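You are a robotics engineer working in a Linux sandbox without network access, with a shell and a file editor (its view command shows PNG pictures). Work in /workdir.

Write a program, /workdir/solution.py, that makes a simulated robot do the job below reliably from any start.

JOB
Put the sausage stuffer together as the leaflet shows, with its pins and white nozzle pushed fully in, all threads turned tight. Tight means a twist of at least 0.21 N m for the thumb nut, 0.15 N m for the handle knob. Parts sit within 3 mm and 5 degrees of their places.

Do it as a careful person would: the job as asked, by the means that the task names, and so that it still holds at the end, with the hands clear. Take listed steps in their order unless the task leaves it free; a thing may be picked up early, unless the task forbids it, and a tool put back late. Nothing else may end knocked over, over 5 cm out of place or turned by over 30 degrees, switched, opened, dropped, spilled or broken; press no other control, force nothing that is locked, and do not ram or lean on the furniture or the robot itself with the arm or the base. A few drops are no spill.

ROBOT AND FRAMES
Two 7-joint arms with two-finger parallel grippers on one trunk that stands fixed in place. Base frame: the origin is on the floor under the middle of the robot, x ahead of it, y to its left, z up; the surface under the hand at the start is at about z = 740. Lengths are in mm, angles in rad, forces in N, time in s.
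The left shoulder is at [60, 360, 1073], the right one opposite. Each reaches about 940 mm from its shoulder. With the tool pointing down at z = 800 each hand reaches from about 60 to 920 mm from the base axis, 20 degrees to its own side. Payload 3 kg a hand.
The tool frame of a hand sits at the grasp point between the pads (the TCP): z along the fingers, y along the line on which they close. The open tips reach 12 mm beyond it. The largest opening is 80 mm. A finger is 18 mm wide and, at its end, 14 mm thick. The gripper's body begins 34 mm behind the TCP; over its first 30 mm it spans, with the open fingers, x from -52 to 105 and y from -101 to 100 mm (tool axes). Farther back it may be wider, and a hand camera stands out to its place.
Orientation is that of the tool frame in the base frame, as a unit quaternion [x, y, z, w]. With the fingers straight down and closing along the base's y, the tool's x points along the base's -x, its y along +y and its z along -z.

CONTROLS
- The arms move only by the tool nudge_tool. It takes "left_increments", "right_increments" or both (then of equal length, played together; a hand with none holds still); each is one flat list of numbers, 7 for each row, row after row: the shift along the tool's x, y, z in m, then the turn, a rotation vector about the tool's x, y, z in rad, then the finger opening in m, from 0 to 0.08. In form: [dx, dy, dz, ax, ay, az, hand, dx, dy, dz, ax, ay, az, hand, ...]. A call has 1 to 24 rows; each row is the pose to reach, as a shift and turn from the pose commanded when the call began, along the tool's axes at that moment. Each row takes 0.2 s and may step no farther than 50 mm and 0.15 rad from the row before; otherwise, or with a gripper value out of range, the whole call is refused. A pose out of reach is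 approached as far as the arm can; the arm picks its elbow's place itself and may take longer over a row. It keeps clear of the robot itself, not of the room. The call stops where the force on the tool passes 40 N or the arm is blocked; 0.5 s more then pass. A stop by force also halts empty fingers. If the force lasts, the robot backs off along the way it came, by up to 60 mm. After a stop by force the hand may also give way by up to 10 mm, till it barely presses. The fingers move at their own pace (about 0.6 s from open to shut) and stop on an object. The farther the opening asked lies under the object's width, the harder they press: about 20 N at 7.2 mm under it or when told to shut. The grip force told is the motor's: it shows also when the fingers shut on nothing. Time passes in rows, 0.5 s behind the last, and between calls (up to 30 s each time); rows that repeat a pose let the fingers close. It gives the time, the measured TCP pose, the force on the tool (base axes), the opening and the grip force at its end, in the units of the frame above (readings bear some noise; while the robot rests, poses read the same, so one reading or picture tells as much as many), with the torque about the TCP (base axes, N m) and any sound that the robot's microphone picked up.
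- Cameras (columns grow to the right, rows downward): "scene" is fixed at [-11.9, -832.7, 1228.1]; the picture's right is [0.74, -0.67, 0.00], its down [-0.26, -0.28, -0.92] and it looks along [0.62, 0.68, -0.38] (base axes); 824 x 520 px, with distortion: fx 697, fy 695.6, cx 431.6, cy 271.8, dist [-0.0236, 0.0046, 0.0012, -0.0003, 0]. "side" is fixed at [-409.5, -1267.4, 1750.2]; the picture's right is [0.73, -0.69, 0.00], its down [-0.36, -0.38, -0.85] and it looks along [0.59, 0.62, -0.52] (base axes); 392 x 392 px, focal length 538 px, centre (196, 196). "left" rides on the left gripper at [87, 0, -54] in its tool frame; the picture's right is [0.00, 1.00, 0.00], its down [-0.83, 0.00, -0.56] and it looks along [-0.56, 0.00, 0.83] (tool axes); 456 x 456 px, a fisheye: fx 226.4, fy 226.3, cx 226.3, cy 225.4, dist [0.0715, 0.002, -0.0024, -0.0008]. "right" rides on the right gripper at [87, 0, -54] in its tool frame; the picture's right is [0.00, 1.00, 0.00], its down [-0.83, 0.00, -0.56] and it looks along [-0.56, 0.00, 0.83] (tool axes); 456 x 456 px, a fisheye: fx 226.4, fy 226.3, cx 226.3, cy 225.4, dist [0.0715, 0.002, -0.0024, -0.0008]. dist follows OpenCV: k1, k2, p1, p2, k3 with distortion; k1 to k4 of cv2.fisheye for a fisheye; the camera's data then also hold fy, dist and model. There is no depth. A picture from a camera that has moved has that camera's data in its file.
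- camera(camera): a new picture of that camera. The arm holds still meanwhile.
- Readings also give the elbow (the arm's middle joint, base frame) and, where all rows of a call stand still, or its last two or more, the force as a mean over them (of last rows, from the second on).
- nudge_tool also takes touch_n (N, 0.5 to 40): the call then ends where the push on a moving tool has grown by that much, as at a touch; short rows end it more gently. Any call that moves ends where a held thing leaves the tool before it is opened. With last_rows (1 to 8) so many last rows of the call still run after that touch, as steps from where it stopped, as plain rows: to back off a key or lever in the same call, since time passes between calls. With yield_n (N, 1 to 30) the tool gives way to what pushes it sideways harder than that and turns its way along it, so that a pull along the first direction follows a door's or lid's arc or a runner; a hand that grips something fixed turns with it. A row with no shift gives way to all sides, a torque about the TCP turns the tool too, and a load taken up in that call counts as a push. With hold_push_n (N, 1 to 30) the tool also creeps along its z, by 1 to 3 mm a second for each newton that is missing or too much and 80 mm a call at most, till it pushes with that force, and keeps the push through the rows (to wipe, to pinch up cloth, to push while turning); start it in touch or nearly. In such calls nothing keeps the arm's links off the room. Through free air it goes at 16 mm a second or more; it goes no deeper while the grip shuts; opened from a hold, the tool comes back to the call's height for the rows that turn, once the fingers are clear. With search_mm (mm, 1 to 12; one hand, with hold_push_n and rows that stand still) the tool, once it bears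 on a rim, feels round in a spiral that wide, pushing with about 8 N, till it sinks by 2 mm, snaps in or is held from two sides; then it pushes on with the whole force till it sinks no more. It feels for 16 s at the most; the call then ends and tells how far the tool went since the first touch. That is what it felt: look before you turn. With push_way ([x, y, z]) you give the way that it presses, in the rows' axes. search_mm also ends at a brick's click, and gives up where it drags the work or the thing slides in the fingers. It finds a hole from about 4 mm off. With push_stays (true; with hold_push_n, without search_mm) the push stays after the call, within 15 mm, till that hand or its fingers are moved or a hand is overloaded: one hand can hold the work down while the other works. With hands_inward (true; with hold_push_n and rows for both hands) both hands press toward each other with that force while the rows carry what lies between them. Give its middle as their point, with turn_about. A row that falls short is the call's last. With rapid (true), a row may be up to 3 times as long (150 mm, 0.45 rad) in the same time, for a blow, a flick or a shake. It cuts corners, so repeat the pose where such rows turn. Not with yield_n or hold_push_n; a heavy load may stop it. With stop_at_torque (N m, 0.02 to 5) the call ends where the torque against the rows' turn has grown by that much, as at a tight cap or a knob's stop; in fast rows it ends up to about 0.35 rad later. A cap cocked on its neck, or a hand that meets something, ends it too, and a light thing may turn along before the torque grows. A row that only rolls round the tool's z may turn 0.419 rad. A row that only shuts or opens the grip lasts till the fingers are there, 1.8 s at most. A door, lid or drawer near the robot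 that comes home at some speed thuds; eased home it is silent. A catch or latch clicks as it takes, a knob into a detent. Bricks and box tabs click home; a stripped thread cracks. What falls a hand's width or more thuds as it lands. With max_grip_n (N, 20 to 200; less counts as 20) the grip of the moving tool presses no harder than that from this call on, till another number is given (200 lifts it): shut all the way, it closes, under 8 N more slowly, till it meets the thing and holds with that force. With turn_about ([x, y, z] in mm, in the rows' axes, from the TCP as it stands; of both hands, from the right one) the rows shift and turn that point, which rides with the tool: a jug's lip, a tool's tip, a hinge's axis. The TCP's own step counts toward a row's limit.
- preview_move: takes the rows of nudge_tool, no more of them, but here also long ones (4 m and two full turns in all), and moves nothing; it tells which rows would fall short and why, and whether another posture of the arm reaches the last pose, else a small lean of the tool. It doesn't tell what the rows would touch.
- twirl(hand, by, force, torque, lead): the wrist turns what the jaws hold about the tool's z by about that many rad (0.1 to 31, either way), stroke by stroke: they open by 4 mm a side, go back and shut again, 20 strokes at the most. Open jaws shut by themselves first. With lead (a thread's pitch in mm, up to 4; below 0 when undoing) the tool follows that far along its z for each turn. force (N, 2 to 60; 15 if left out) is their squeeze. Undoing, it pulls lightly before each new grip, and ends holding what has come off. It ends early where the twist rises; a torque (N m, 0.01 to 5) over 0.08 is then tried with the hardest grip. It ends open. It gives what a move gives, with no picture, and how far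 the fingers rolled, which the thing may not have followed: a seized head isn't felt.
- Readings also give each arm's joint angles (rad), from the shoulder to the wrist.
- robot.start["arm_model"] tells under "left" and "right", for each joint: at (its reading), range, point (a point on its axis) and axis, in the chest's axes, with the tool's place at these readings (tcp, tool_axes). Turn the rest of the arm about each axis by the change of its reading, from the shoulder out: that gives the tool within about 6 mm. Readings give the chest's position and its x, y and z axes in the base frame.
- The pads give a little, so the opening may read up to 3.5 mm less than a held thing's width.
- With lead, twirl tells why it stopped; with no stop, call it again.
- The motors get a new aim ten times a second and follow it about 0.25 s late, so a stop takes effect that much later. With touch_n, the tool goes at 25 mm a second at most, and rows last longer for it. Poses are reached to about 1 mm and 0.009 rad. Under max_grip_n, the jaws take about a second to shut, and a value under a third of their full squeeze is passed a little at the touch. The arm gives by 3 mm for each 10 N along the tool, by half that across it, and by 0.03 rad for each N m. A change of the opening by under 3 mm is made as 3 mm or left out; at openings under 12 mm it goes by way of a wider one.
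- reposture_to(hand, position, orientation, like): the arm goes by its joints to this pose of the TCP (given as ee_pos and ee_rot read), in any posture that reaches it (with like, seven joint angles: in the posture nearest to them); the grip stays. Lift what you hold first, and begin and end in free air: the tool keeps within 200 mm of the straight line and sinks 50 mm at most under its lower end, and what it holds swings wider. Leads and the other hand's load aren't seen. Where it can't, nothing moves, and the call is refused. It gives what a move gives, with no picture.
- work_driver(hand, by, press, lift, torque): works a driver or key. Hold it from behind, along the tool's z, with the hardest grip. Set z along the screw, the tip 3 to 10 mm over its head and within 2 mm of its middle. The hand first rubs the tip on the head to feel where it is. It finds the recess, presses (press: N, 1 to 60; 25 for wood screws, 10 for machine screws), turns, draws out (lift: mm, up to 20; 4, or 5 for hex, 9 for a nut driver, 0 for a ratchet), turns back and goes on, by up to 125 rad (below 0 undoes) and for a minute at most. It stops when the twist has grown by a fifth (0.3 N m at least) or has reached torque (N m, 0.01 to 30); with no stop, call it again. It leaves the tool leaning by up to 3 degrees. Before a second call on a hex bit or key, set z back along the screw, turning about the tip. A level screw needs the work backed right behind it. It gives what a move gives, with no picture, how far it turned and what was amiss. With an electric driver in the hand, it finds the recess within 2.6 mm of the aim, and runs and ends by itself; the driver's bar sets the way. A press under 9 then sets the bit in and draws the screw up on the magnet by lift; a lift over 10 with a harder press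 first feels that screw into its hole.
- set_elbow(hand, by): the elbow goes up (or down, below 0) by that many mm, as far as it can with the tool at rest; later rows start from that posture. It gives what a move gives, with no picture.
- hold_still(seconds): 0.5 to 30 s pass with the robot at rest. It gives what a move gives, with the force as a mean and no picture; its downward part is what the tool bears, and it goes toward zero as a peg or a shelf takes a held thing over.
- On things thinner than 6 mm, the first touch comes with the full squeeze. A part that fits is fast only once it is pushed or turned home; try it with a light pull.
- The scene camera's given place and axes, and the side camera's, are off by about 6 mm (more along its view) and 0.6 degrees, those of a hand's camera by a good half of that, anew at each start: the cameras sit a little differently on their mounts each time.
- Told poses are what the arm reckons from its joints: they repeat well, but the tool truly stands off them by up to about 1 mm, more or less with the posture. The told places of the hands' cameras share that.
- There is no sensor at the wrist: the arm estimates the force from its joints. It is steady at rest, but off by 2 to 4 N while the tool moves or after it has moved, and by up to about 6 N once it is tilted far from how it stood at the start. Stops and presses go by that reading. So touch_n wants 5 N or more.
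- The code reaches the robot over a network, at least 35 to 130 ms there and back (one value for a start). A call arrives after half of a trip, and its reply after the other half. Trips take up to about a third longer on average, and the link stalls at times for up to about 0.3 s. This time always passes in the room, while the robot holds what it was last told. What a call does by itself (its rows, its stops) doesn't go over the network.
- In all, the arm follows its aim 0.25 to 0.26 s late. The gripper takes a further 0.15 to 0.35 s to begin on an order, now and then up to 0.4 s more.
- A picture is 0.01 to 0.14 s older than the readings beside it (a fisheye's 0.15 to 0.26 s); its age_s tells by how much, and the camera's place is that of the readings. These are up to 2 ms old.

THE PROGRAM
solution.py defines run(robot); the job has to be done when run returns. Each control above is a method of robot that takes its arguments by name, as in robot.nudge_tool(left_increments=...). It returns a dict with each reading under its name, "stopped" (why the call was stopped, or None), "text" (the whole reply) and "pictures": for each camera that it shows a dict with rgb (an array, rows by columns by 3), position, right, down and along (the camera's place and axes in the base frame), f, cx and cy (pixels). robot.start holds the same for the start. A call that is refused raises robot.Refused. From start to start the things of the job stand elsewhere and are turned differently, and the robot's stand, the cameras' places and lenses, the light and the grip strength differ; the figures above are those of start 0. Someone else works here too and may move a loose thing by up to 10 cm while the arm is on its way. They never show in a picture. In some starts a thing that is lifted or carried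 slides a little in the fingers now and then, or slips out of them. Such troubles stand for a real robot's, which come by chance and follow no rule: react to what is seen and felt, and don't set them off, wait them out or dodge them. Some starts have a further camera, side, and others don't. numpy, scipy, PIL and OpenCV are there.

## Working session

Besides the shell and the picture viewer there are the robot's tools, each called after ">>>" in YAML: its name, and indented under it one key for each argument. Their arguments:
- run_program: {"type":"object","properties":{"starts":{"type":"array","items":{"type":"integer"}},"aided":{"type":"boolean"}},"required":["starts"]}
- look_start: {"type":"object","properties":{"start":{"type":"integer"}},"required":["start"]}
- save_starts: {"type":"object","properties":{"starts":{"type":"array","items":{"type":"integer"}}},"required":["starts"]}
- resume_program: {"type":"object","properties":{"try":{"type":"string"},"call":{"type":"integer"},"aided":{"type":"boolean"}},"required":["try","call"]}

Start 0 reads:
clock: 0.0
left_ee_pos: [571.0, 334.2, 1073.9]
left_ee_rot: [0.0, 1.0, 0.0, 0.0]
left_force: [0.0, 0.0, 0.0]
left_moment: [0.0, 0.0, 0.0]
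left_gripper_width: 80.0
left_gripper_force: 0.1
left_joint angles: [-0.014, -0.108, 0.063, 2.187, 0.007, 1.061, 0.045]
left_elbow: [108.0, 356.1, 1396.0]
right_ee_pos: [577.3, -165.6, 1010.0]
right_ee_rot: [0.0, 1.0, 0.0, 0.0]
right_force: [0.0, 0.0, 0.0]
right_moment: [0.0, 0.0, 0.0]
right_gripper_width: 80.0
right_gripper_force: 0.1
right_joint angles: [0.279, 0.082, 0.082, 2.133, -0.009, 0.927, 0.365]
right_elbow: [162.1, -324.0, 1380.8]
chest position: [-0.2, 0.2, 1073.0]
chest axes: [[1.0, 0.0, 0.0], [0.0, 1.0, 0.0], [0.0, 0.0, 1.0]]
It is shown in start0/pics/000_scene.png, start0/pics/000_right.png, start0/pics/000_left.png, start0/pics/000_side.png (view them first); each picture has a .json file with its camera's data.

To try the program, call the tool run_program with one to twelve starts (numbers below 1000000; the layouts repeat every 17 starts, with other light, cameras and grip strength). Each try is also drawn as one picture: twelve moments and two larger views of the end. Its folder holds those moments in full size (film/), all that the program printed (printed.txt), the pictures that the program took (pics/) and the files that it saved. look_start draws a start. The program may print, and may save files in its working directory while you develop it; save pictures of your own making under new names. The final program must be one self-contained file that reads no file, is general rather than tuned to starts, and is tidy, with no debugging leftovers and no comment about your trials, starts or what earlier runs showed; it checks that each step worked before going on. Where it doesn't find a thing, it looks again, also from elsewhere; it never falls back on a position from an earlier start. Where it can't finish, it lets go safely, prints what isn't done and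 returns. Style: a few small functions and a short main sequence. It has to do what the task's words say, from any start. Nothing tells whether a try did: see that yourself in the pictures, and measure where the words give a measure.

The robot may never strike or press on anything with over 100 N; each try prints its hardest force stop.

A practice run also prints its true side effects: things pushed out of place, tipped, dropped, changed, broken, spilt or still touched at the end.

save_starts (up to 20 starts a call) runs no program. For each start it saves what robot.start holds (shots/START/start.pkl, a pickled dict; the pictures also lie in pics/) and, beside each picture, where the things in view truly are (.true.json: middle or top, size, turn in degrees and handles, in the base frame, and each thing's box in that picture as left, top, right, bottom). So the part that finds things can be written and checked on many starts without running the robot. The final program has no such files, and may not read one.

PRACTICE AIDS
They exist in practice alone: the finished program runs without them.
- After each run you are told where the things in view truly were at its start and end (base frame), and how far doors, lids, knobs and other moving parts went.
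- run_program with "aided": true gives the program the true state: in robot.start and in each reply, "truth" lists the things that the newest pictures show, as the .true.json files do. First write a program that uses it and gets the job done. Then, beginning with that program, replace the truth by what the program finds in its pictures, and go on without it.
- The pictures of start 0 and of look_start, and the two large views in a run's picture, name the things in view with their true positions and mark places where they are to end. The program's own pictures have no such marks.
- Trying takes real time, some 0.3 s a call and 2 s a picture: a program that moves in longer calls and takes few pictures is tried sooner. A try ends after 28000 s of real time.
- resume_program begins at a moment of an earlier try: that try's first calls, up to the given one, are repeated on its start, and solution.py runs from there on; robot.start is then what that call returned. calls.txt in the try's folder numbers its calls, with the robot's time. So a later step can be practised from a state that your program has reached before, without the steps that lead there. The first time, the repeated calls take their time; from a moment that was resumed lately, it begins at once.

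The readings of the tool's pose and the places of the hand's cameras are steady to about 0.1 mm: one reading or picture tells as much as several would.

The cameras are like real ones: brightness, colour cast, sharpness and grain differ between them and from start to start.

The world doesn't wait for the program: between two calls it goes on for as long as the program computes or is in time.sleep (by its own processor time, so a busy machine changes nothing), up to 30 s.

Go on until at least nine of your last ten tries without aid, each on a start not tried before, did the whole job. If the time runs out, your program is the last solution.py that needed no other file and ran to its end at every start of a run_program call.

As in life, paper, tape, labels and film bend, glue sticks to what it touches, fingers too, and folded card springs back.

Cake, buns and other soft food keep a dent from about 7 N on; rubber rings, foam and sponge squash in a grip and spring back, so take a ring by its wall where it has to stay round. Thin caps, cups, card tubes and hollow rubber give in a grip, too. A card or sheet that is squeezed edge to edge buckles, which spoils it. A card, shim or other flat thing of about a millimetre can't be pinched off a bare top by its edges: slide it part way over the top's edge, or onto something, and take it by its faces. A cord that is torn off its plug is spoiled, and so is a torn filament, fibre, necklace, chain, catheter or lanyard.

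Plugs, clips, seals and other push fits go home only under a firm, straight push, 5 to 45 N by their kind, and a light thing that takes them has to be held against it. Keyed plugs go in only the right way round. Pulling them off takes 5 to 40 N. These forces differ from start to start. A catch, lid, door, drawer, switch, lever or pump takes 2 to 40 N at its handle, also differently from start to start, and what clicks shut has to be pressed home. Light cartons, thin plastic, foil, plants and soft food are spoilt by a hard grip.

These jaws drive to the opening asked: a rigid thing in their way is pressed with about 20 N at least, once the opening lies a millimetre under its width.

```bash
cd /workdir; ls -laR . | head -60; cat start0/pics/*.json; nproc; free -g; python3 -c "import sys, numpy, scipy, cv2, PIL; print(sys.version, numpy.__version__, scipy.__version__, cv2.__version__, PIL.__version__)"
```

```text
.:
total 16
drwxr-xr-x  4 agent agent 4096 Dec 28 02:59 .
drwxr-xr-x 22 root  root  4096 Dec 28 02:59 ..
drwxr-xr-x  2 agent agent 4096 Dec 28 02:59 pics
drwxr-xr-x  3 agent agent 4096 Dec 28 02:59 start0

./pics:
total 8
drwxr-xr-x 2 agent agent 4096 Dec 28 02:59 .
drwxr-xr-x 4 agent agent 4096 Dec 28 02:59 ..

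./start0:
total 12
drwxr-xr-x 3 agent agent 4096 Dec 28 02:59 .
drwxr-xr-x 4 agent agent 4096 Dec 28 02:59 ..
drwxr-xr-x 2 agent agent 4096 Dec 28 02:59 pics

./start0/pics:
total 1508
drwxr-xr-x 2 agent agent   4096 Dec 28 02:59 .
drwxr-xr-x 3 agent agent   4096 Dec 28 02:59 ..
-rw-r--r-- 1 agent agent    268 Jan  1  1970 000_left.json
-rw-r--r-- 1 agent agent 260139 Jan  1  1970 000_left.png
-rw-r--r-- 1 agent agent    271 Jan  1  1970 000_right.json
-rw-r--r-- 1 agent agent 328284 Jan  1  1970 000_right.png
-rw-r--r-- 1 agent agent    276 Jan  1  1970 000_scene.json
-rw-r--r-- 1 agent agent 652368 Jan  1  1970 000_scene.png
-rw-r--r-- 1 agent agent    198 Jan  1  1970 000_side.json
-rw-r--r-- 1 agent agent 266919 Jan  1  1970 000_side.png
{"position": [483.6, 334.4, 1126.3], "right": [-0.0013, 1.0, -0.0001], "down": [0.827, 0.0011, 0.5622], "along": [0.5622, 0.0006, -0.827], "f": 226.4, "cx": 226.3, "cy": 225.4, "fy": 226.3, "dist": [0.0715, 0.002, -0.0024, -0.0008], "model": "fisheye", "age_s": 0.241}{"position": [490.8, -166.6, 1064.1], "right": [-0.0002, 1.0, 0.0005], "down": [0.8269, -0.0001, 0.5623], "along": [0.5623, 0.0005, -0.8269], "f": 226.4, "cx": 226.3, "cy": 225.4, "fy": 226.3, "dist": [0.0715, 0.002, -0.0024, -0.0008], "model": "fisheye", "age_s": 0.185}{"position": [-11.9, -832.7, 1228.1], "right": [0.7383, -0.6745, 0.0], "down": [-0.2581, -0.2824, -0.9239], "along": [0.6232, 0.6821, -0.3826], "f": 697.0, "cx": 431.6, "cy": 271.8, "fy": 695.6, "dist": [-0.0236, 0.0046, 0.0012, -0.0003, 0], "model": "radial", "age_s": 0.046}{"position": [-409.5, -1267.4, 1750.2], "right": [0.7273, -0.6863, 0.0], "down": [-0.3576, -0.379, -0.8535], "along": [0.5858, 0.6207, -0.5211], "f": 538.5, "cx": 196.0, "cy": 196.0, "age_s": 0.032}2
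               total        used        free      shared  buff/cache   available
Mem:               3           0           3           0           0           3
Swap:              0           0           0
3.13.15 (main, Aug  5 2026, 12:25:43) [GCC 15.3.0] 2.3.5 1.16.1 4.12.0 12.3.0
```

View /workdir/start0/pics/000_scene.png

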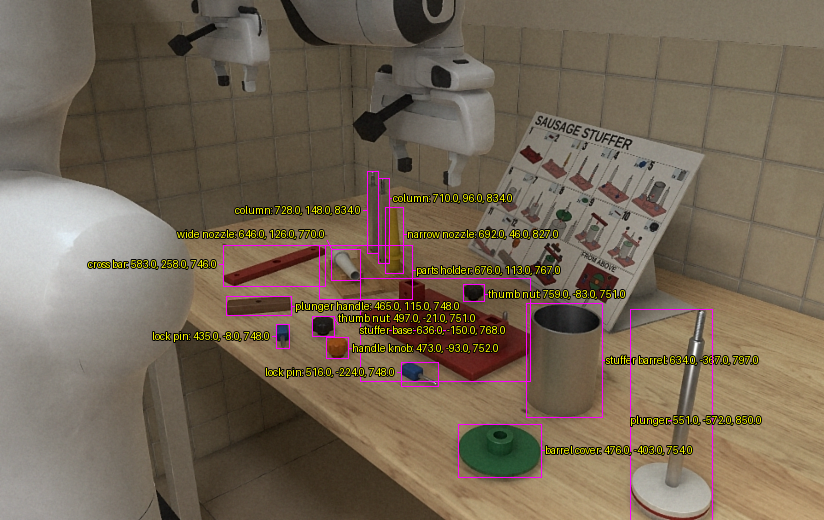

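View /workdir/start0/pics/000_right.png

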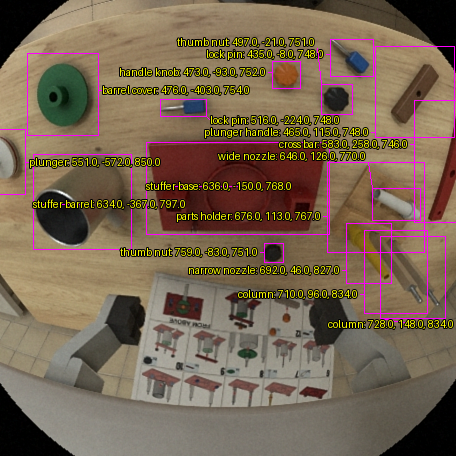

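View /workdir/start0/pics/000_left.png

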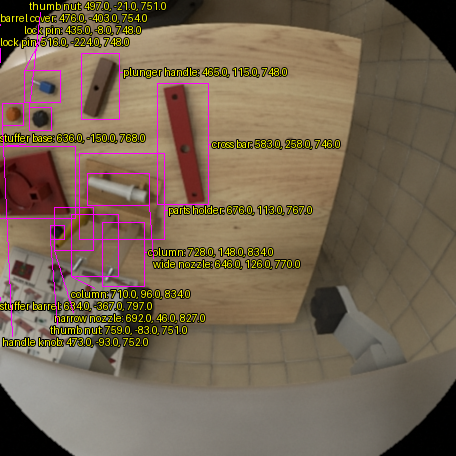

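View /workdir/start0/pics/000_side.png

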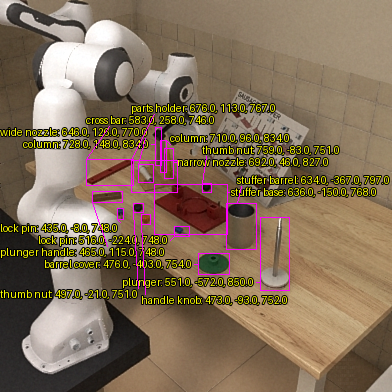

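>>> save_starts:
  starts: [0,1,2,3,4,5,6,7,8,9,10,11,12,13,14,15,16]

```text
shots/0: start.pkl, pics/000_scene.true.json, pics/000_right.true.json, pics/000_left.true.json, pics/000_side.true.json
shots/1: start.pkl, pics/000_scene.true.json, pics/000_right.true.json, pics/000_left.true.json, pics/000_side.true.json
shots/2: start.pkl, pics/000_scene.true.json, pics/000_right.true.json, pics/000_left.true.json, pics/000_side.true.json
shots/3: start.pkl, pics/000_scene.true.json, pics/000_right.true.json, pics/000_left.true.json, pics/000_side.true.json
shots/4: start.pkl, pics/000_scene.true.json, pics/000_right.true.json, pics/000_left.true.json, pics/000_side.true.json
shots/5: start.pkl, pics/000_scene.true.json, pics/000_right.true.json, pics/000_left.true.json, pics/000_side.true.json
shots/6: start.pkl, pics/000_scene.true.json, pics/000_right.true.json, pics/000_left.true.json, pics/000_side.true.json
shots/7: start.pkl, pics/000_scene.true.json, pics/000_right.true.json, pics/000_left.true.json, pics/000_side.true.json
shots/8: start.pkl, pics/000_scene.true.json, pics/000_right.true.json, pics/000_left.true.json, pics/000_side.true.json
shots/9: start.pkl, pics/000_scene.true.json, pics/000_right.true.json, pics/000_left.true.json, pics/000_side.true.json
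shots/10: start.pkl, pics/000_scene.true.json, pics/000_right.true.json, pics/000_left.true.json, pics/000_side.true.json
shots/11: start.pkl, pics/000_scene.true.json, pics/000_right.true.json, pics/000_left.true.json, pics/000_side.true.json
shots/12: start.pkl, pics/000_scene.true.json, pics/000_right.true.json, pics/000_left.true.json, pics/000_side.true.json
shots/13: start.pkl, pics/000_scene.true.json, pics/000_right.true.json, pics/000_left.true.json, pics/000_side.true.json
shots/14: start.pkl, pics/000_scene.true.json, pics/000_right.true.json, pics/000_left.true.json, pics/000_side.true.json
shots/15: start.pkl, pics/000_scene.true.json, pics/000_right.true.json, pics/000_left.true.json, pics/000_side.true.json
shots/16: start.pkl, pics/000_scene.true.json, pics/000_right.true.json, pics/000_left.true.json, pics/000_side.true.json
```

```bash
cd /workdir; ls shots/0 shots/0/pics shots/1/pics; cat shots/0/pics/000_scene.true.json; python3 -c "
import pickle
s=pickle.load(open('shots/0/start.pkl','rb'))
for k,v in s.items():
    if k=='pictures':
        for c,p in v.items(): print(c,{a:(b.shape if hasattr(b,'shape') else b) for a,b in p.items()})
    else: print(k,repr(v))
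"
```

```text
shots/0:
pics
start.pkl

shots/0/pics:
000_left.json
000_left.png
000_left.true.json
000_right.json
000_right.png
000_right.true.json
000_scene.json
000_scene.png
000_scene.true.json
000_side.json
000_side.png
000_side.true.json

shots/1/pics:
000_left.json
000_left.png
000_left.true.json
000_right.json
000_right.png
000_right.true.json
000_scene.json
000_scene.png
000_scene.true.json
000_side.json
000_side.png
000_side.true.json
{"time_s": 0.0, "things": [{"name": "stuffer base", "centre": [636.0, -150.0, 768.0], "size": [250.0, 148.0, 56.0], "yaw": -90.0, "tilt": 0, "foot_top_z": [740.0, 796.0], "box": [360, 278, 530, 381]}, {"name": "column", "centre": [728.0, 148.0, 834.0], "size": [20.0, 14.0, 176.0], "yaw": -109.0, "tilt": 0, "foot_top_z": [746.0, 922.0], "box": [367, 171, 378, 253]}, {"name": "lock pin", "centre": [516.0, -224.0, 748.0], "size": [18.0, 60.0, 16.0], "yaw": -177.0, "tilt": 0, "foot_top_z": [740.0, 756.0], "box": [401, 362, 438, 386]}, {"name": "column", "centre": [710.0, 96.0, 834.0], "size": [20.0, 14.0, 176.0], "yaw": -109.0, "tilt": 0, "foot_top_z": [746.0, 922.0], "box": [378, 178, 389, 263]}, {"name": "lock pin", "centre": [435.0, -8.0, 748.0], "size": [18.0, 60.0, 16.0], "yaw": 150.0, "tilt": 0, "foot_top_z": [740.0, 756.0], "box": [276, 324, 289, 348]}, {"name": "stuffer barrel", "centre": [634.0, -367.0, 797.0], "size": [86.0, 115.0, 115.0], "yaw": 118.0, "tilt": 0, "foot_top_z": [740.0, 855.0], "box": [526, 303, 602, 417]}, {"name": "wide nozzle", "centre": [646.0, 126.0, 770.0], "size": [29.0, 31.0, 115.0], "yaw": -91.0, "tilt": 90, "foot_top_z": [755.0, 784.0], "box": [331, 249, 360, 280]}, {"name": "plunger", "centre": [551.0, -572.0, 850.0], "size": [78.0, 78.0, 220.0], "yaw": -177.0, "tilt": 0, "foot_top_z": [740.0, 960.0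], "box": [630, 309, 712, 527]}, {"name": "barrel cover", "centre": [476.0, -403.0, 754.0], "size": [92.0, 92.0, 28.0], "yaw": -132.0, "tilt": 0, "foot_top_z": [740.0, 768.0], "box": [458, 424, 541, 477]}, {"name": "cross bar", "centre": [583.0, 258.0, 746.0], "size": [212.0, 32.0, 12.0], "yaw": 7.0, "tilt": 0, "foot_top_z": [740.0, 752.0], "box": [223, 245, 325, 286]}, {"name": "plunger handle", "centre": [465.0, 115.0, 748.0], "size": [100.0, 26.0, 16.0], "yaw": 150.0, "tilt": 0, "foot_top_z": [740.0, 756.0], "box": [226, 296, 291, 315]}, {"name": "narrow nozzle", "centre": [692.0, 46.0, 827.0], "size": [29.0, 31.0, 115.0], "yaw": -109.0, "tilt": 0, "foot_top_z": [770.0, 885.0], "box": [385, 207, 403, 273]}, {"name": "thumb nut", "centre": [497.0, -21.0, 751.0], "size": [32.0, 32.0, 22.0], "yaw": -103.0, "tilt": 0, "foot_top_z": [740.0, 762.0], "box": [312, 316, 334, 336]}, {"name": "thumb nut", "centre": [759.0, -83.0, 751.0], "size": [32.0, 32.0, 22.0], "yaw": -55.0, "tilt": 0, "foot_top_z": [740.0, 762.0], "box": [463, 284, 484, 301]}, {"name": "handle knob", "centre": [473.0, -93.0, 752.0], "size": [28.0, 28.0, 24.0], "yaw": 7.0, "tilt": 0, "foot_top_z": [740.0, 764.0], "box": [326, 337, 348, 358]}, {"name": "parts holder", "centre": [676.0, 113.0, 767.0], "size": [160.0, 125.0, 55.0], "yaw": -109.0, "tilt": 0, "foot_top_z": [740.0, 795.0], "box": [319, 245, 412, 299]}]}stopped None
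text 'clock: 0.0\nleft_ee_pos: [571.0, 334.2, 1073.9]\nleft_ee_rot: [0.0, 1.0, 0.0, 0.0]\nleft_force: [0.0, 0.0, 0.0]\nleft_moment: [0.0, 0.0, 0.0]\nleft_gripper_width: 80.0\nleft_gripper_force: 0.1\nleft_joint angles: [-0.014, -0.108, 0.063, 2.187, 0.007, 1.061, 0.045]\nleft_elbow: [108.0, 356.1, 1396.0]\nright_ee_pos: [577.3, -165.6, 1010.0]\nright_ee_rot: [0.0, 1.0, 0.0, 0.0]\nright_force: [0.0, 0.0, 0.0]\nright_moment: [0.0, 0.0, 0.0]\nright_gripper_width: 80.0\nright_gripper_force: 0.1\nright_joint angles: [0.279, 0.082, 0.082, 2.133, -0.009, 0.927, 0.365]\nright_elbow: [162.1, -324.0, 1380.8]\nchest position: [-0.2, 0.2, 1073.0]\nchest axes: [[1.0, 0.0, 0.0], [0.0, 1.0, 0.0], [0.0, 0.0, 1.0]]'
clock 0.0
left_ee_pos [571.0, 334.2, 1073.9]
left_ee_rot [0.0, 1.0, 0.0, 0.0]
left_force [0.0, 0.0, 0.0]
left_moment [0.0, 0.0, 0.0]
left_gripper_width 80.0
left_gripper_force 0.1
left_joint angles [-0.014, -0.108, 0.063, 2.187, 0.007, 1.061, 0.045]
left_elbow [108.0, 356.1, 1396.0]
right_ee_pos [577.3, -165.6, 1010.0]
right_ee_rot [0.0, 1.0, 0.0, 0.0]
right_force [0.0, 0.0, 0.0]
right_moment [0.0, 0.0, 0.0]
right_gripper_width 80.0
right_gripper_force 0.1
right_joint angles [0.279, 0.082, 0.082, 2.133, -0.009, 0.927, 0.365]
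right_elbow [162.1, -324.0, 1380.8]
chest position [-0.2, 0.2, 1073.0]
chest axes [[1.0, 0.0, 0.0], [0.0, 1.0, 0.0], [0.0, 0.0, 1.0]]
scene {'position': (3,), 'right': (3,), 'down': (3,), 'along': (3,), 'f': 697.0, 'cx': 431.6, 'cy': 271.8, 'fy': 695.6, 'dist': (5,), 'model': 'radial', 'age_s': 0.046, 'rgb': (520, 824, 3)}
right {'position': (3,), 'right': (3,), 'down': (3,), 'along': (3,), 'f': 226.4, 'cx': 226.3, 'cy': 225.4, 'fy': 226.3, 'dist': (4,), 'model': 'fisheye', 'age_s': 0.185, 'rgb': (456, 456, 3)}
left {'position': (3,), 'right': (3,), 'down': (3,), 'along': (3,), 'f': 226.4, 'cx': 226.3, 'cy': 225.4, 'fy': 226.3, 'dist': (4,), 'model': 'fisheye', 'age_s': 0.241, 'rgb': (456, 456, 3)}
side {'position': (3,), 'right': (3,), 'down': (3,), 'along': (3,), 'f': 538.5, 'cx': 196.0, 'cy': 196.0, 'age_s': 0.032, 'rgb': (392, 392, 3)}
arm_model {'left': {'at': [-0.01309, -0.10751, 0.06213, 2.18742, 0.00733, 1.06168, 0.04573], 'range': [[-2.86234, 2.86234], [-1.72788, 1.72788], [-2.86234, 2.86234], [0.10472, 3.03687], [-2.86234, 2.86234], [-0.57596, 3.12414], [-3.64774, 2.07694]], 'point': [[60.0, 360.0, 0.0], [60.0, 360.0, 0.0], [26.1, 359.6, 314.2], [108.0, 355.5, 323.0], [483.1, 338.1, 207.8], [483.1, 338.1, 207.8], [571.0, 334.1, 100.8]], 'axis': [[0.0, 0.0, -1.0], [-0.0132, 0.9999, 0.0], [0.1074, 0.0014, -0.9942], [0.0485, 0.9988, 0.0067], [-0.8722, 0.0391, 0.4875], [0.0449, 0.999, 0.0002], [0.0001, -0.0002, 1.0]], 'slides': [False, False, False, False, False, False, False], 'tcp': [571.0, 334.2, 0.8], 'tool_axes': [[-1.0, -0.0008, 0.0001], [-0.0008, 1.0, 0.0002], [-0.0001, 0.0002, -1.0]]}, 'right': {'at': [0.27855, 0.08133, 0.08221, 2.13314, -0.00785, 0.92694, 0.36565], 'range': [[-2.86234, 2.86234], [-1.72788, 1.72788], [-2.86234, 2.86234], [0.10472, 3.03687],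 [-2.86234, 2.86234], [-0.57596, 3.12414], [-3.64774, 2.07694]], 'point': [[60.0, -360.0, 0.0], [60.0, -360.0, 0.0], [84.7, -352.9, 315.0], [161.6, -323.9, 308.3], [495.0, -197.1, 143.9], [495.0, -197.1, 143.9], [577.2, -165.6, 37.0]], 'axis': [[0.0, 0.0, 1.0], [-0.275, 0.9615, 0.0], [0.0781, 0.0223, 0.9967], [-0.3527, 0.9357, 0.0067], [0.7472, 0.2859, -0.5999], [-0.3571, 0.9341, 0.0004], [0.0003, 0.0005, -1.0]], 'slides': [False, False, False, False, False, False, False], 'tcp': [577.3, -165.5, -63.0], 'tool_axes': [[-1.0, 0.0004, -0.0003], [0.0004, 1.0, 0.0005], [0.0003, 0.0005, -1.0]]}}
```

```bash
cd /workdir; mkdir -p v; cat > tools.py <<'E'
import cv2, numpy as np, json, pickle, glob
def crop(src,box,scale,out):
    im=cv2.imread(src)
    x0,y0,x1,y1=box
    c=cv2.resize(im[y0:y1,x0:x1],None,fx=scale,fy=scale,interpolation=cv2.INTER_CUBIC)
    cv2.imwrite(out,c)
def montage(files,cols,out,scale=1,labels=None):
    ims=[cv2.imread(f) if isinstance(f,str) else f for f in files]
    ims=[cv2.resize(i,None,fx=scale,fy=scale,interpolation=cv2.INTER_CUBIC if scale>1 else cv2.INTER_AREA) for i in ims]
    h=max(i.shape[0] for i in ims); w=max(i.shape[1] for i in ims)
    rows=(len(ims)+cols-1)//cols
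    M=np.zeros((rows*h,cols*w,3),np.uint8)
    for k,i in enumerate(ims):
        M[k//cols*h:k//cols*h+i.shape[0],k%cols*w:k%cols*w+i.shape[1]]=i
        if labels: cv2.putText(M,str(labels[k]),(k%cols*w+3,k//cols*h+14),0,0.45,(0,255,255),1)
    cv2.imwrite(out,M)
E
python3 -c "
from tools import *
crop('shots/0/pics/000_scene.png',(450,100,720,340),5,'v/a.png')
crop('shots/0/pics/000_scene.png',(200,150,740,520),2.8,'v/b.png')
montage([f'shots/{i}/pics/000_scene.png' for i in range(1,10)],3,'v/c.png',0.8,list(range(1,10)))
"
python3 - <<'E'
import json,glob
for i in range(17):
    T={}
    for f in glob.glob(f'/workdir/shots/{i}/pics/*.true.json'):
        for t in json.load(open(f))['things']:
            T[(t['name'],tuple(t['centre']))]=t
    print('---',i)
    print('; '.join(f"{k[0]} {[int(x) for x in k[1]]} y{int(t['yaw'])} t{t['tilt']}" for k,t in sorted(T.items())))
E
```

```text
--- 0
barrel cover [476, -403, 754] y-132 t0; column [710, 96, 834] y-109 t0; column [728, 148, 834] y-109 t0; cross bar [583, 258, 746] y7 t0; handle knob [473, -93, 752] y7 t0; lock pin [435, -8, 748] y150 t0; lock pin [516, -224, 748] y-177 t0; narrow nozzle [692, 46, 827] y-109 t0; parts holder [676, 113, 767] y-109 t0; plunger [551, -572, 850] y-177 t0; plunger handle [465, 115, 748] y150 t0; stuffer barrel [634, -367, 797] y118 t0; stuffer base [636, -150, 768] y-90 t0; thumb nut [497, -21, 751] y-103 t0; thumb nut [759, -83, 751] y-55 t0; wide nozzle [646, 126, 770] y-91 t90
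--- 1
barrel cover [625, -469, 754] y-129 t0; column [717, 186, 834] y-62 t0; column [742, 137, 834] y-62 t0; cross bar [580, 130, 746] y-90 t0; handle knob [483, -311, 752] y136 t0; lock pin [520, -208, 748] y-161 t0; lock pin [783, -255, 748] y-177 t0; narrow nozzle [767, 90, 827] y-62 t0; parts holder [707, 125, 767] y-62 t0; plunger [774, -552, 850] y-82 t0; plunger handle [511, 185, 748] y-112 t0; stuffer barrel [785, -389, 797] y152 t0; stuffer base [672, -140, 768] y-88 t0; thumb nut [469, 60, 751] y55 t0; thumb nut [550, -277, 751] y175 t0; wide nozzle [677, 112, 770] y-44 t90
--- 2
barrel cover [430, -363, 754] y-90 t0; column [683, 126, 834] y-126 t0; column [715, 171, 834] y-126 t0; cross bar [454, 139, 746] y-76 t0; handle knob [631, -605, 752] y139 t0; leaflet [892, -233, 873] y-92 t0; lock pin [436, -143, 748] y122 t0; lock pin [444, -287, 748] y-96 t0; narrow nozzle [652, 83, 827] y-126 t0; plunger [645, -419, 850] y-77 t0; plunger handle [374, 102, 748] y-99 t0; stuffer barrel [468, -535, 797] y155 t0; stuffer base [626, -168, 768] y125 t0; thumb nut [376, -245, 751] y106 t0; thumb nut [394, -16, 751] y4 t0; wide nozzle [631, 173, 770] y-108 t90
--- 3
barrel cover [569, -200, 754] y64 t0; column [767, 331, 834] y-86 t0; column [770, 277, 834] y-86 t0; cross bar [560, 303, 746] y105 t0; handle knob [473, -255, 752] y-11 t0; lock pin [508, -87, 748] y-176 t0; lock pin [660, 144, 748] y-111 t0; narrow nozzle [774, 224, 827] y-86 t0; parts holder [733, 279, 767] y-86 t0; plunger [633, -487, 850] y-130 t0; plunger handle [462, 80, 748] y-110 t0; stuffer barrel [734, -260, 797] y140 t0; stuffer base [679, -23, 768] y-175 t0; thumb nut [418, -334, 751] y-104 t0; thumb nut [505, -312, 751] y120 t0; wide nozzle [700, 279, 770] y-68 t90
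--- 4
barrel cover [430, -297, 754] y171 t0; column [675, 222, 834] y-102 t0; column [686, 276, 834] y-102 t0; cross bar [521, 269, 746] y87 t0; handle knob [579, -421, 752] y156 t0; leaflet [857, -119, 873] y-98 t0; lock pin [431, 132, 748] y-62 t0; lock pin [580, 116, 748] y85 t0; narrow nozzle [664, 170, 827] y-102 t0; plunger [667, -421, 850] y-65 t0; plunger handle [430, 225, 748] y43 t0; stuffer barrel [575, -247, 797] y8 t0; stuffer base [552, -14, 768] y-171 t0; thumb nut [359, -189, 751] y-90 t0; thumb nut [419, -196, 751] y-114 t0; wide nozzle [608, 244, 770] y-83 t90
--- 5
barrel cover [613, -517, 754] y-8 t0; column [752, 324, 834] y-73 t0; column [769, 272, 834] y-73 t0; cross bar [873, 230, 746] y-91 t0; handle knob [539, -398, 752] y-82 t0; lock pin [589, 370, 748] y-88 t0; lock pin [619, -256, 748] y59 t0; narrow nozzle [784, 221, 827] y-73 t0; parts holder [731, 266, 767] y-73 t0; plunger [883, -371, 850] y-69 t0; plunger handle [590, 71, 748] y114 t0; stuffer barrel [751, -321, 797] y15 t0; stuffer base [739, -25, 768] y-96 t0; thumb nut [556, -195, 751] y-147 t0; thumb nut [556, -60, 751] y-6 t0; wide nozzle [700, 258, 770] y-54 t90
--- 6
barrel cover [684, -336, 754] y177 t0; column [825, 178, 834] y-93 t0; column [828, 233, 834] y-93 t0; cross bar [635, 224, 746] y-83 t0; handle knob [849, -457, 752] y-121 t0; lock pin [565, -221, 748] y70 t0; lock pin [853, -191, 748] y-97 t0; narrow nozzle [823, 125, 827] y-93 t0; parts holder [788, 185, 767] y-93 t0; plunger [508, -426, 850] y13 t0; plunger handle [540, 177, 748] y-33 t0; stuffer barrel [819, -367, 797] y-77 t0; stuffer base [709, -75, 768] y-86 t0; thumb nut [545, -31, 751] y-103 t0; thumb nut [654, -243, 751] y-101 t0; wide nozzle [756, 189, 770] y-75 t90
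--- 7
barrel cover [589, -487, 754] y-77 t0; column [773, 199, 834] y-102 t0; column [785, 253, 834] y-102 t0; cross bar [578, 241, 746] y87 t0; handle knob [489, -159, 752] y-158 t0; lock pin [478, 44, 748] y-176 t0; lock pin [578, -41, 748] y-101 t0; narrow nozzle [762, 148, 827] y-102 t0; parts holder [738, 212, 767] y-102 t0; plunger [800, -375, 850] y97 t0; plunger handle [486, 279, 748] y10 t0; stuffer barrel [624, -341, 797] y-18 t0; stuffer base [740, -74, 768] y106 t0; thumb nut [600, -229, 751] y104 t0; thumb nut [814, -249, 751] y81 t0; wide nozzle [706, 221, 770] y-83 t90
--- 8
barrel cover [710, -547, 754] y-5 t0; column [741, 180, 834] y-92 t0; column [743, 235, 834] y-92 t0; cross bar [567, 141, 746] y91 t0; handle knob [825, -443, 752] y176 t0; lock pin [491, 8, 748] y-50 t0; lock pin [573, -231, 748] y-10 t0; narrow nozzle [740, 127, 827] y-92 t0; parts holder [704, 186, 767] y-92 t0; plunger [534, -87, 850] y-106 t0; plunger handle [509, 177, 748] y-78 t0; stuffer barrel [799, -351, 797] y-91 t0; stuffer base [775, -161, 768] y-88 t0; thumb nut [611, -403, 751] y-51 t0; thumb nut [644, -24, 751] y-119 t0; wide nozzle [672, 190, 770] y-73 t90
--- 9
barrel cover [716, -449, 754] y-76 t0; column [800, 124, 834] y-91 t0; column [801, 179, 834] y-91 t0; cross bar [532, 71, 746] y100 t0; handle knob [695, -557, 752] y-8 t0; lock pin [615, 112, 748] y-52 t0; lock pin [633, -46, 748] y104 t0; narrow nozzle [799, 71, 827] y-91 t0; parts holder [763, 129, 767] y-91 t0; plunger [586, -464, 850] y-107 t0; plunger handle [890, 225, 748] y65 t0; stuffer barrel [889, -522, 797] y-45 t0; stuffer base [780, -136, 768] y-78 t0; thumb nut [530, -200, 751] y-161 t0; thumb nut [654, -340, 751] y147 t0; wide nozzle [730, 132, 770] y-73 t90
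--- 10
barrel cover [540, -262, 754] y8 t0; column [752, 317, 834] y-78 t0; column [763, 264, 834] y-78 t0; cross bar [583, 253, 746] y-90 t0; handle knob [829, -360, 752] y-170 t0; lock pin [438, 60, 748] y-94 t0; lock pin [480, 135, 748] y10 t0; narrow nozzle [774, 212, 827] y-78 t0; parts holder [726, 261, 767] y-78 t0; plunger [549, -415, 850] y-116 t0; plunger handle [503, 306, 748] y-90 t0; stuffer barrel [726, -277, 797] y79 t0; stuffer base [664, -31, 768] y56 t0; thumb nut [418, -152, 751] y62 t0; thumb nut [486, -146, 751] y0 t0; wide nozzle [693, 256, 770] y-59 t90
--- 11
barrel cover [538, -223, 754] y-90 t0; column [807, 226, 834] y-106 t0; column [822, 279, 834] y-106 t0; cross bar [599, 245, 746] y-79 t0; handle knob [530, -381, 752] y-8 t0; lock pin [498, 21, 748] y134 t0; lock pin [580, -119, 748] y162 t0; narrow nozzle [792, 175, 827] y-106 t0; plunger [761, -536, 850] y9 t0; plunger handle [590, 67, 748] y39 t0; stuffer barrel [784, -356, 797] y26 t0; stuffer base [743, -62, 768] y-82 t0; thumb nut [505, -95, 751] y-110 t0; thumb nut [581, -17, 751] y-78 t0; wide nozzle [742, 253, 770] y-88 t90
--- 12
barrel cover [523, -376, 754] y-81 t0; column [711, 137, 834] y-83 t0; column [718, 82, 834] y-83 t0; cross bar [514, 139, 746] y-126 t0; handle knob [429, -364, 752] y-108 t0; lock pin [465, -4, 748] y-72 t0; lock pin [476, -256, 748] y-109 t0; narrow nozzle [724, 29, 827] y-83 t0; parts holder [680, 83, 767] y-83 t0; plunger [705, -595, 850] y-30 t0; plunger handle [652, 260, 748] y-76 t0; stuffer barrel [708, -432, 797] y109 t0; stuffer base [701, -156, 768] y-90 t0; thumb nut [518, -99, 751] y-80 t0; thumb nut [534, -187, 751] y-88 t0; wide nozzle [648, 81, 770] y-65 t90
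--- 13
barrel cover [452, -422, 754] y-145 t0; column [737, 129, 834] y-113 t0; column [759, 180, 834] y-113 t0; cross bar [569, 112, 746] y93 t0; handle knob [873, -363, 752] y-78 t0; lock pin [473, -99, 748] y133 t0; lock pin [493, -303, 748] y-171 t0; narrow nozzle [716, 81, 827] y-113 t0; parts holder [704, 149, 767] y-113 t0; plunger [612, -477, 850] y9 t0; plunger handle [462, 134, 748] y144 t0; stuffer barrel [698, -351, 797] y-79 t0; stuffer base [683, -142, 768] y-89 t0; thumb nut [546, -203, 751] y-73 t0; thumb nut [620, -560, 751] y135 t0; wide nozzle [675, 164, 770] y-95 t90
--- 14
barrel cover [583, -405, 754] y-27 t0; column [793, 223, 834] y-52 t0; column [827, 180, 834] y-52 t0; cross bar [607, 132, 746] y-107 t0; handle knob [741, -490, 752] y-10 t0; lock pin [498, -203, 748] y157 t0; lock pin [589, -279, 748] y-86 t0; narrow nozzle [859, 138, 827] y-52 t0; parts holder [794, 161, 767] y-52 t0; plunger [723, -604, 850] y-39 t0; plunger handle [719, 19, 748] y0 t0; stuffer barrel [762, -384, 797] y78 t0; stuffer base [771, -207, 768] y5 t0; thumb nut [520, -22, 751] y-2 t0; thumb nut [596, -84, 751] y16 t0; wide nozzle [767, 143, 770] y-34 t90
--- 15
barrel cover [520, -263, 754] y22 t0; column [765, 220, 834] y-95 t0; column [770, 275, 834] y-95 t0; cross bar [589, 235, 746] y-103 t0; handle knob [809, -396, 752] y97 t0; lock pin [472, 87, 748] y5 t0; lock pin [491, -75, 748] y-17 t0; narrow nozzle [760, 167, 827] y-95 t0; parts holder [728, 229, 767] y-95 t0; plunger [624, -425, 850] y64 t0; plunger handle [500, 265, 748] y-75 t0; stuffer barrel [703, -301, 797] y-92 t0; stuffer base [713, -54, 768] y-105 t0; thumb nut [482, -144, 751] y41 t0; thumb nut [491, -10, 751] y80 t0; wide nozzle [696, 234, 770] y-77 t90
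--- 16
barrel cover [476, -19, 754] y178 t0; column [616, 190, 834] y-95 t0; column [620, 245, 834] y-95 t0; cross bar [718, 263, 746] y94 t0; handle knob [455, -146, 752] y165 t0; lock pin [531, -205, 748] y172 t0; lock pin [659, -223, 748] y-116 t0; narrow nozzle [611, 138, 827] y-95 t0; parts holder [579, 198, 767] y-95 t0; plunger [464, -474, 850] y-43 t0; plunger handle [445, 218, 748] y180 t0; stuffer barrel [746, -371, 797] y-173 t0; stuffer base [641, -36, 768] y-91 t0; thumb nut [449, 145, 751] y111 t0; thumb nut [592, -260, 751] y-159 t0; wide nozzle [547, 203, 770] y-76 t90
```

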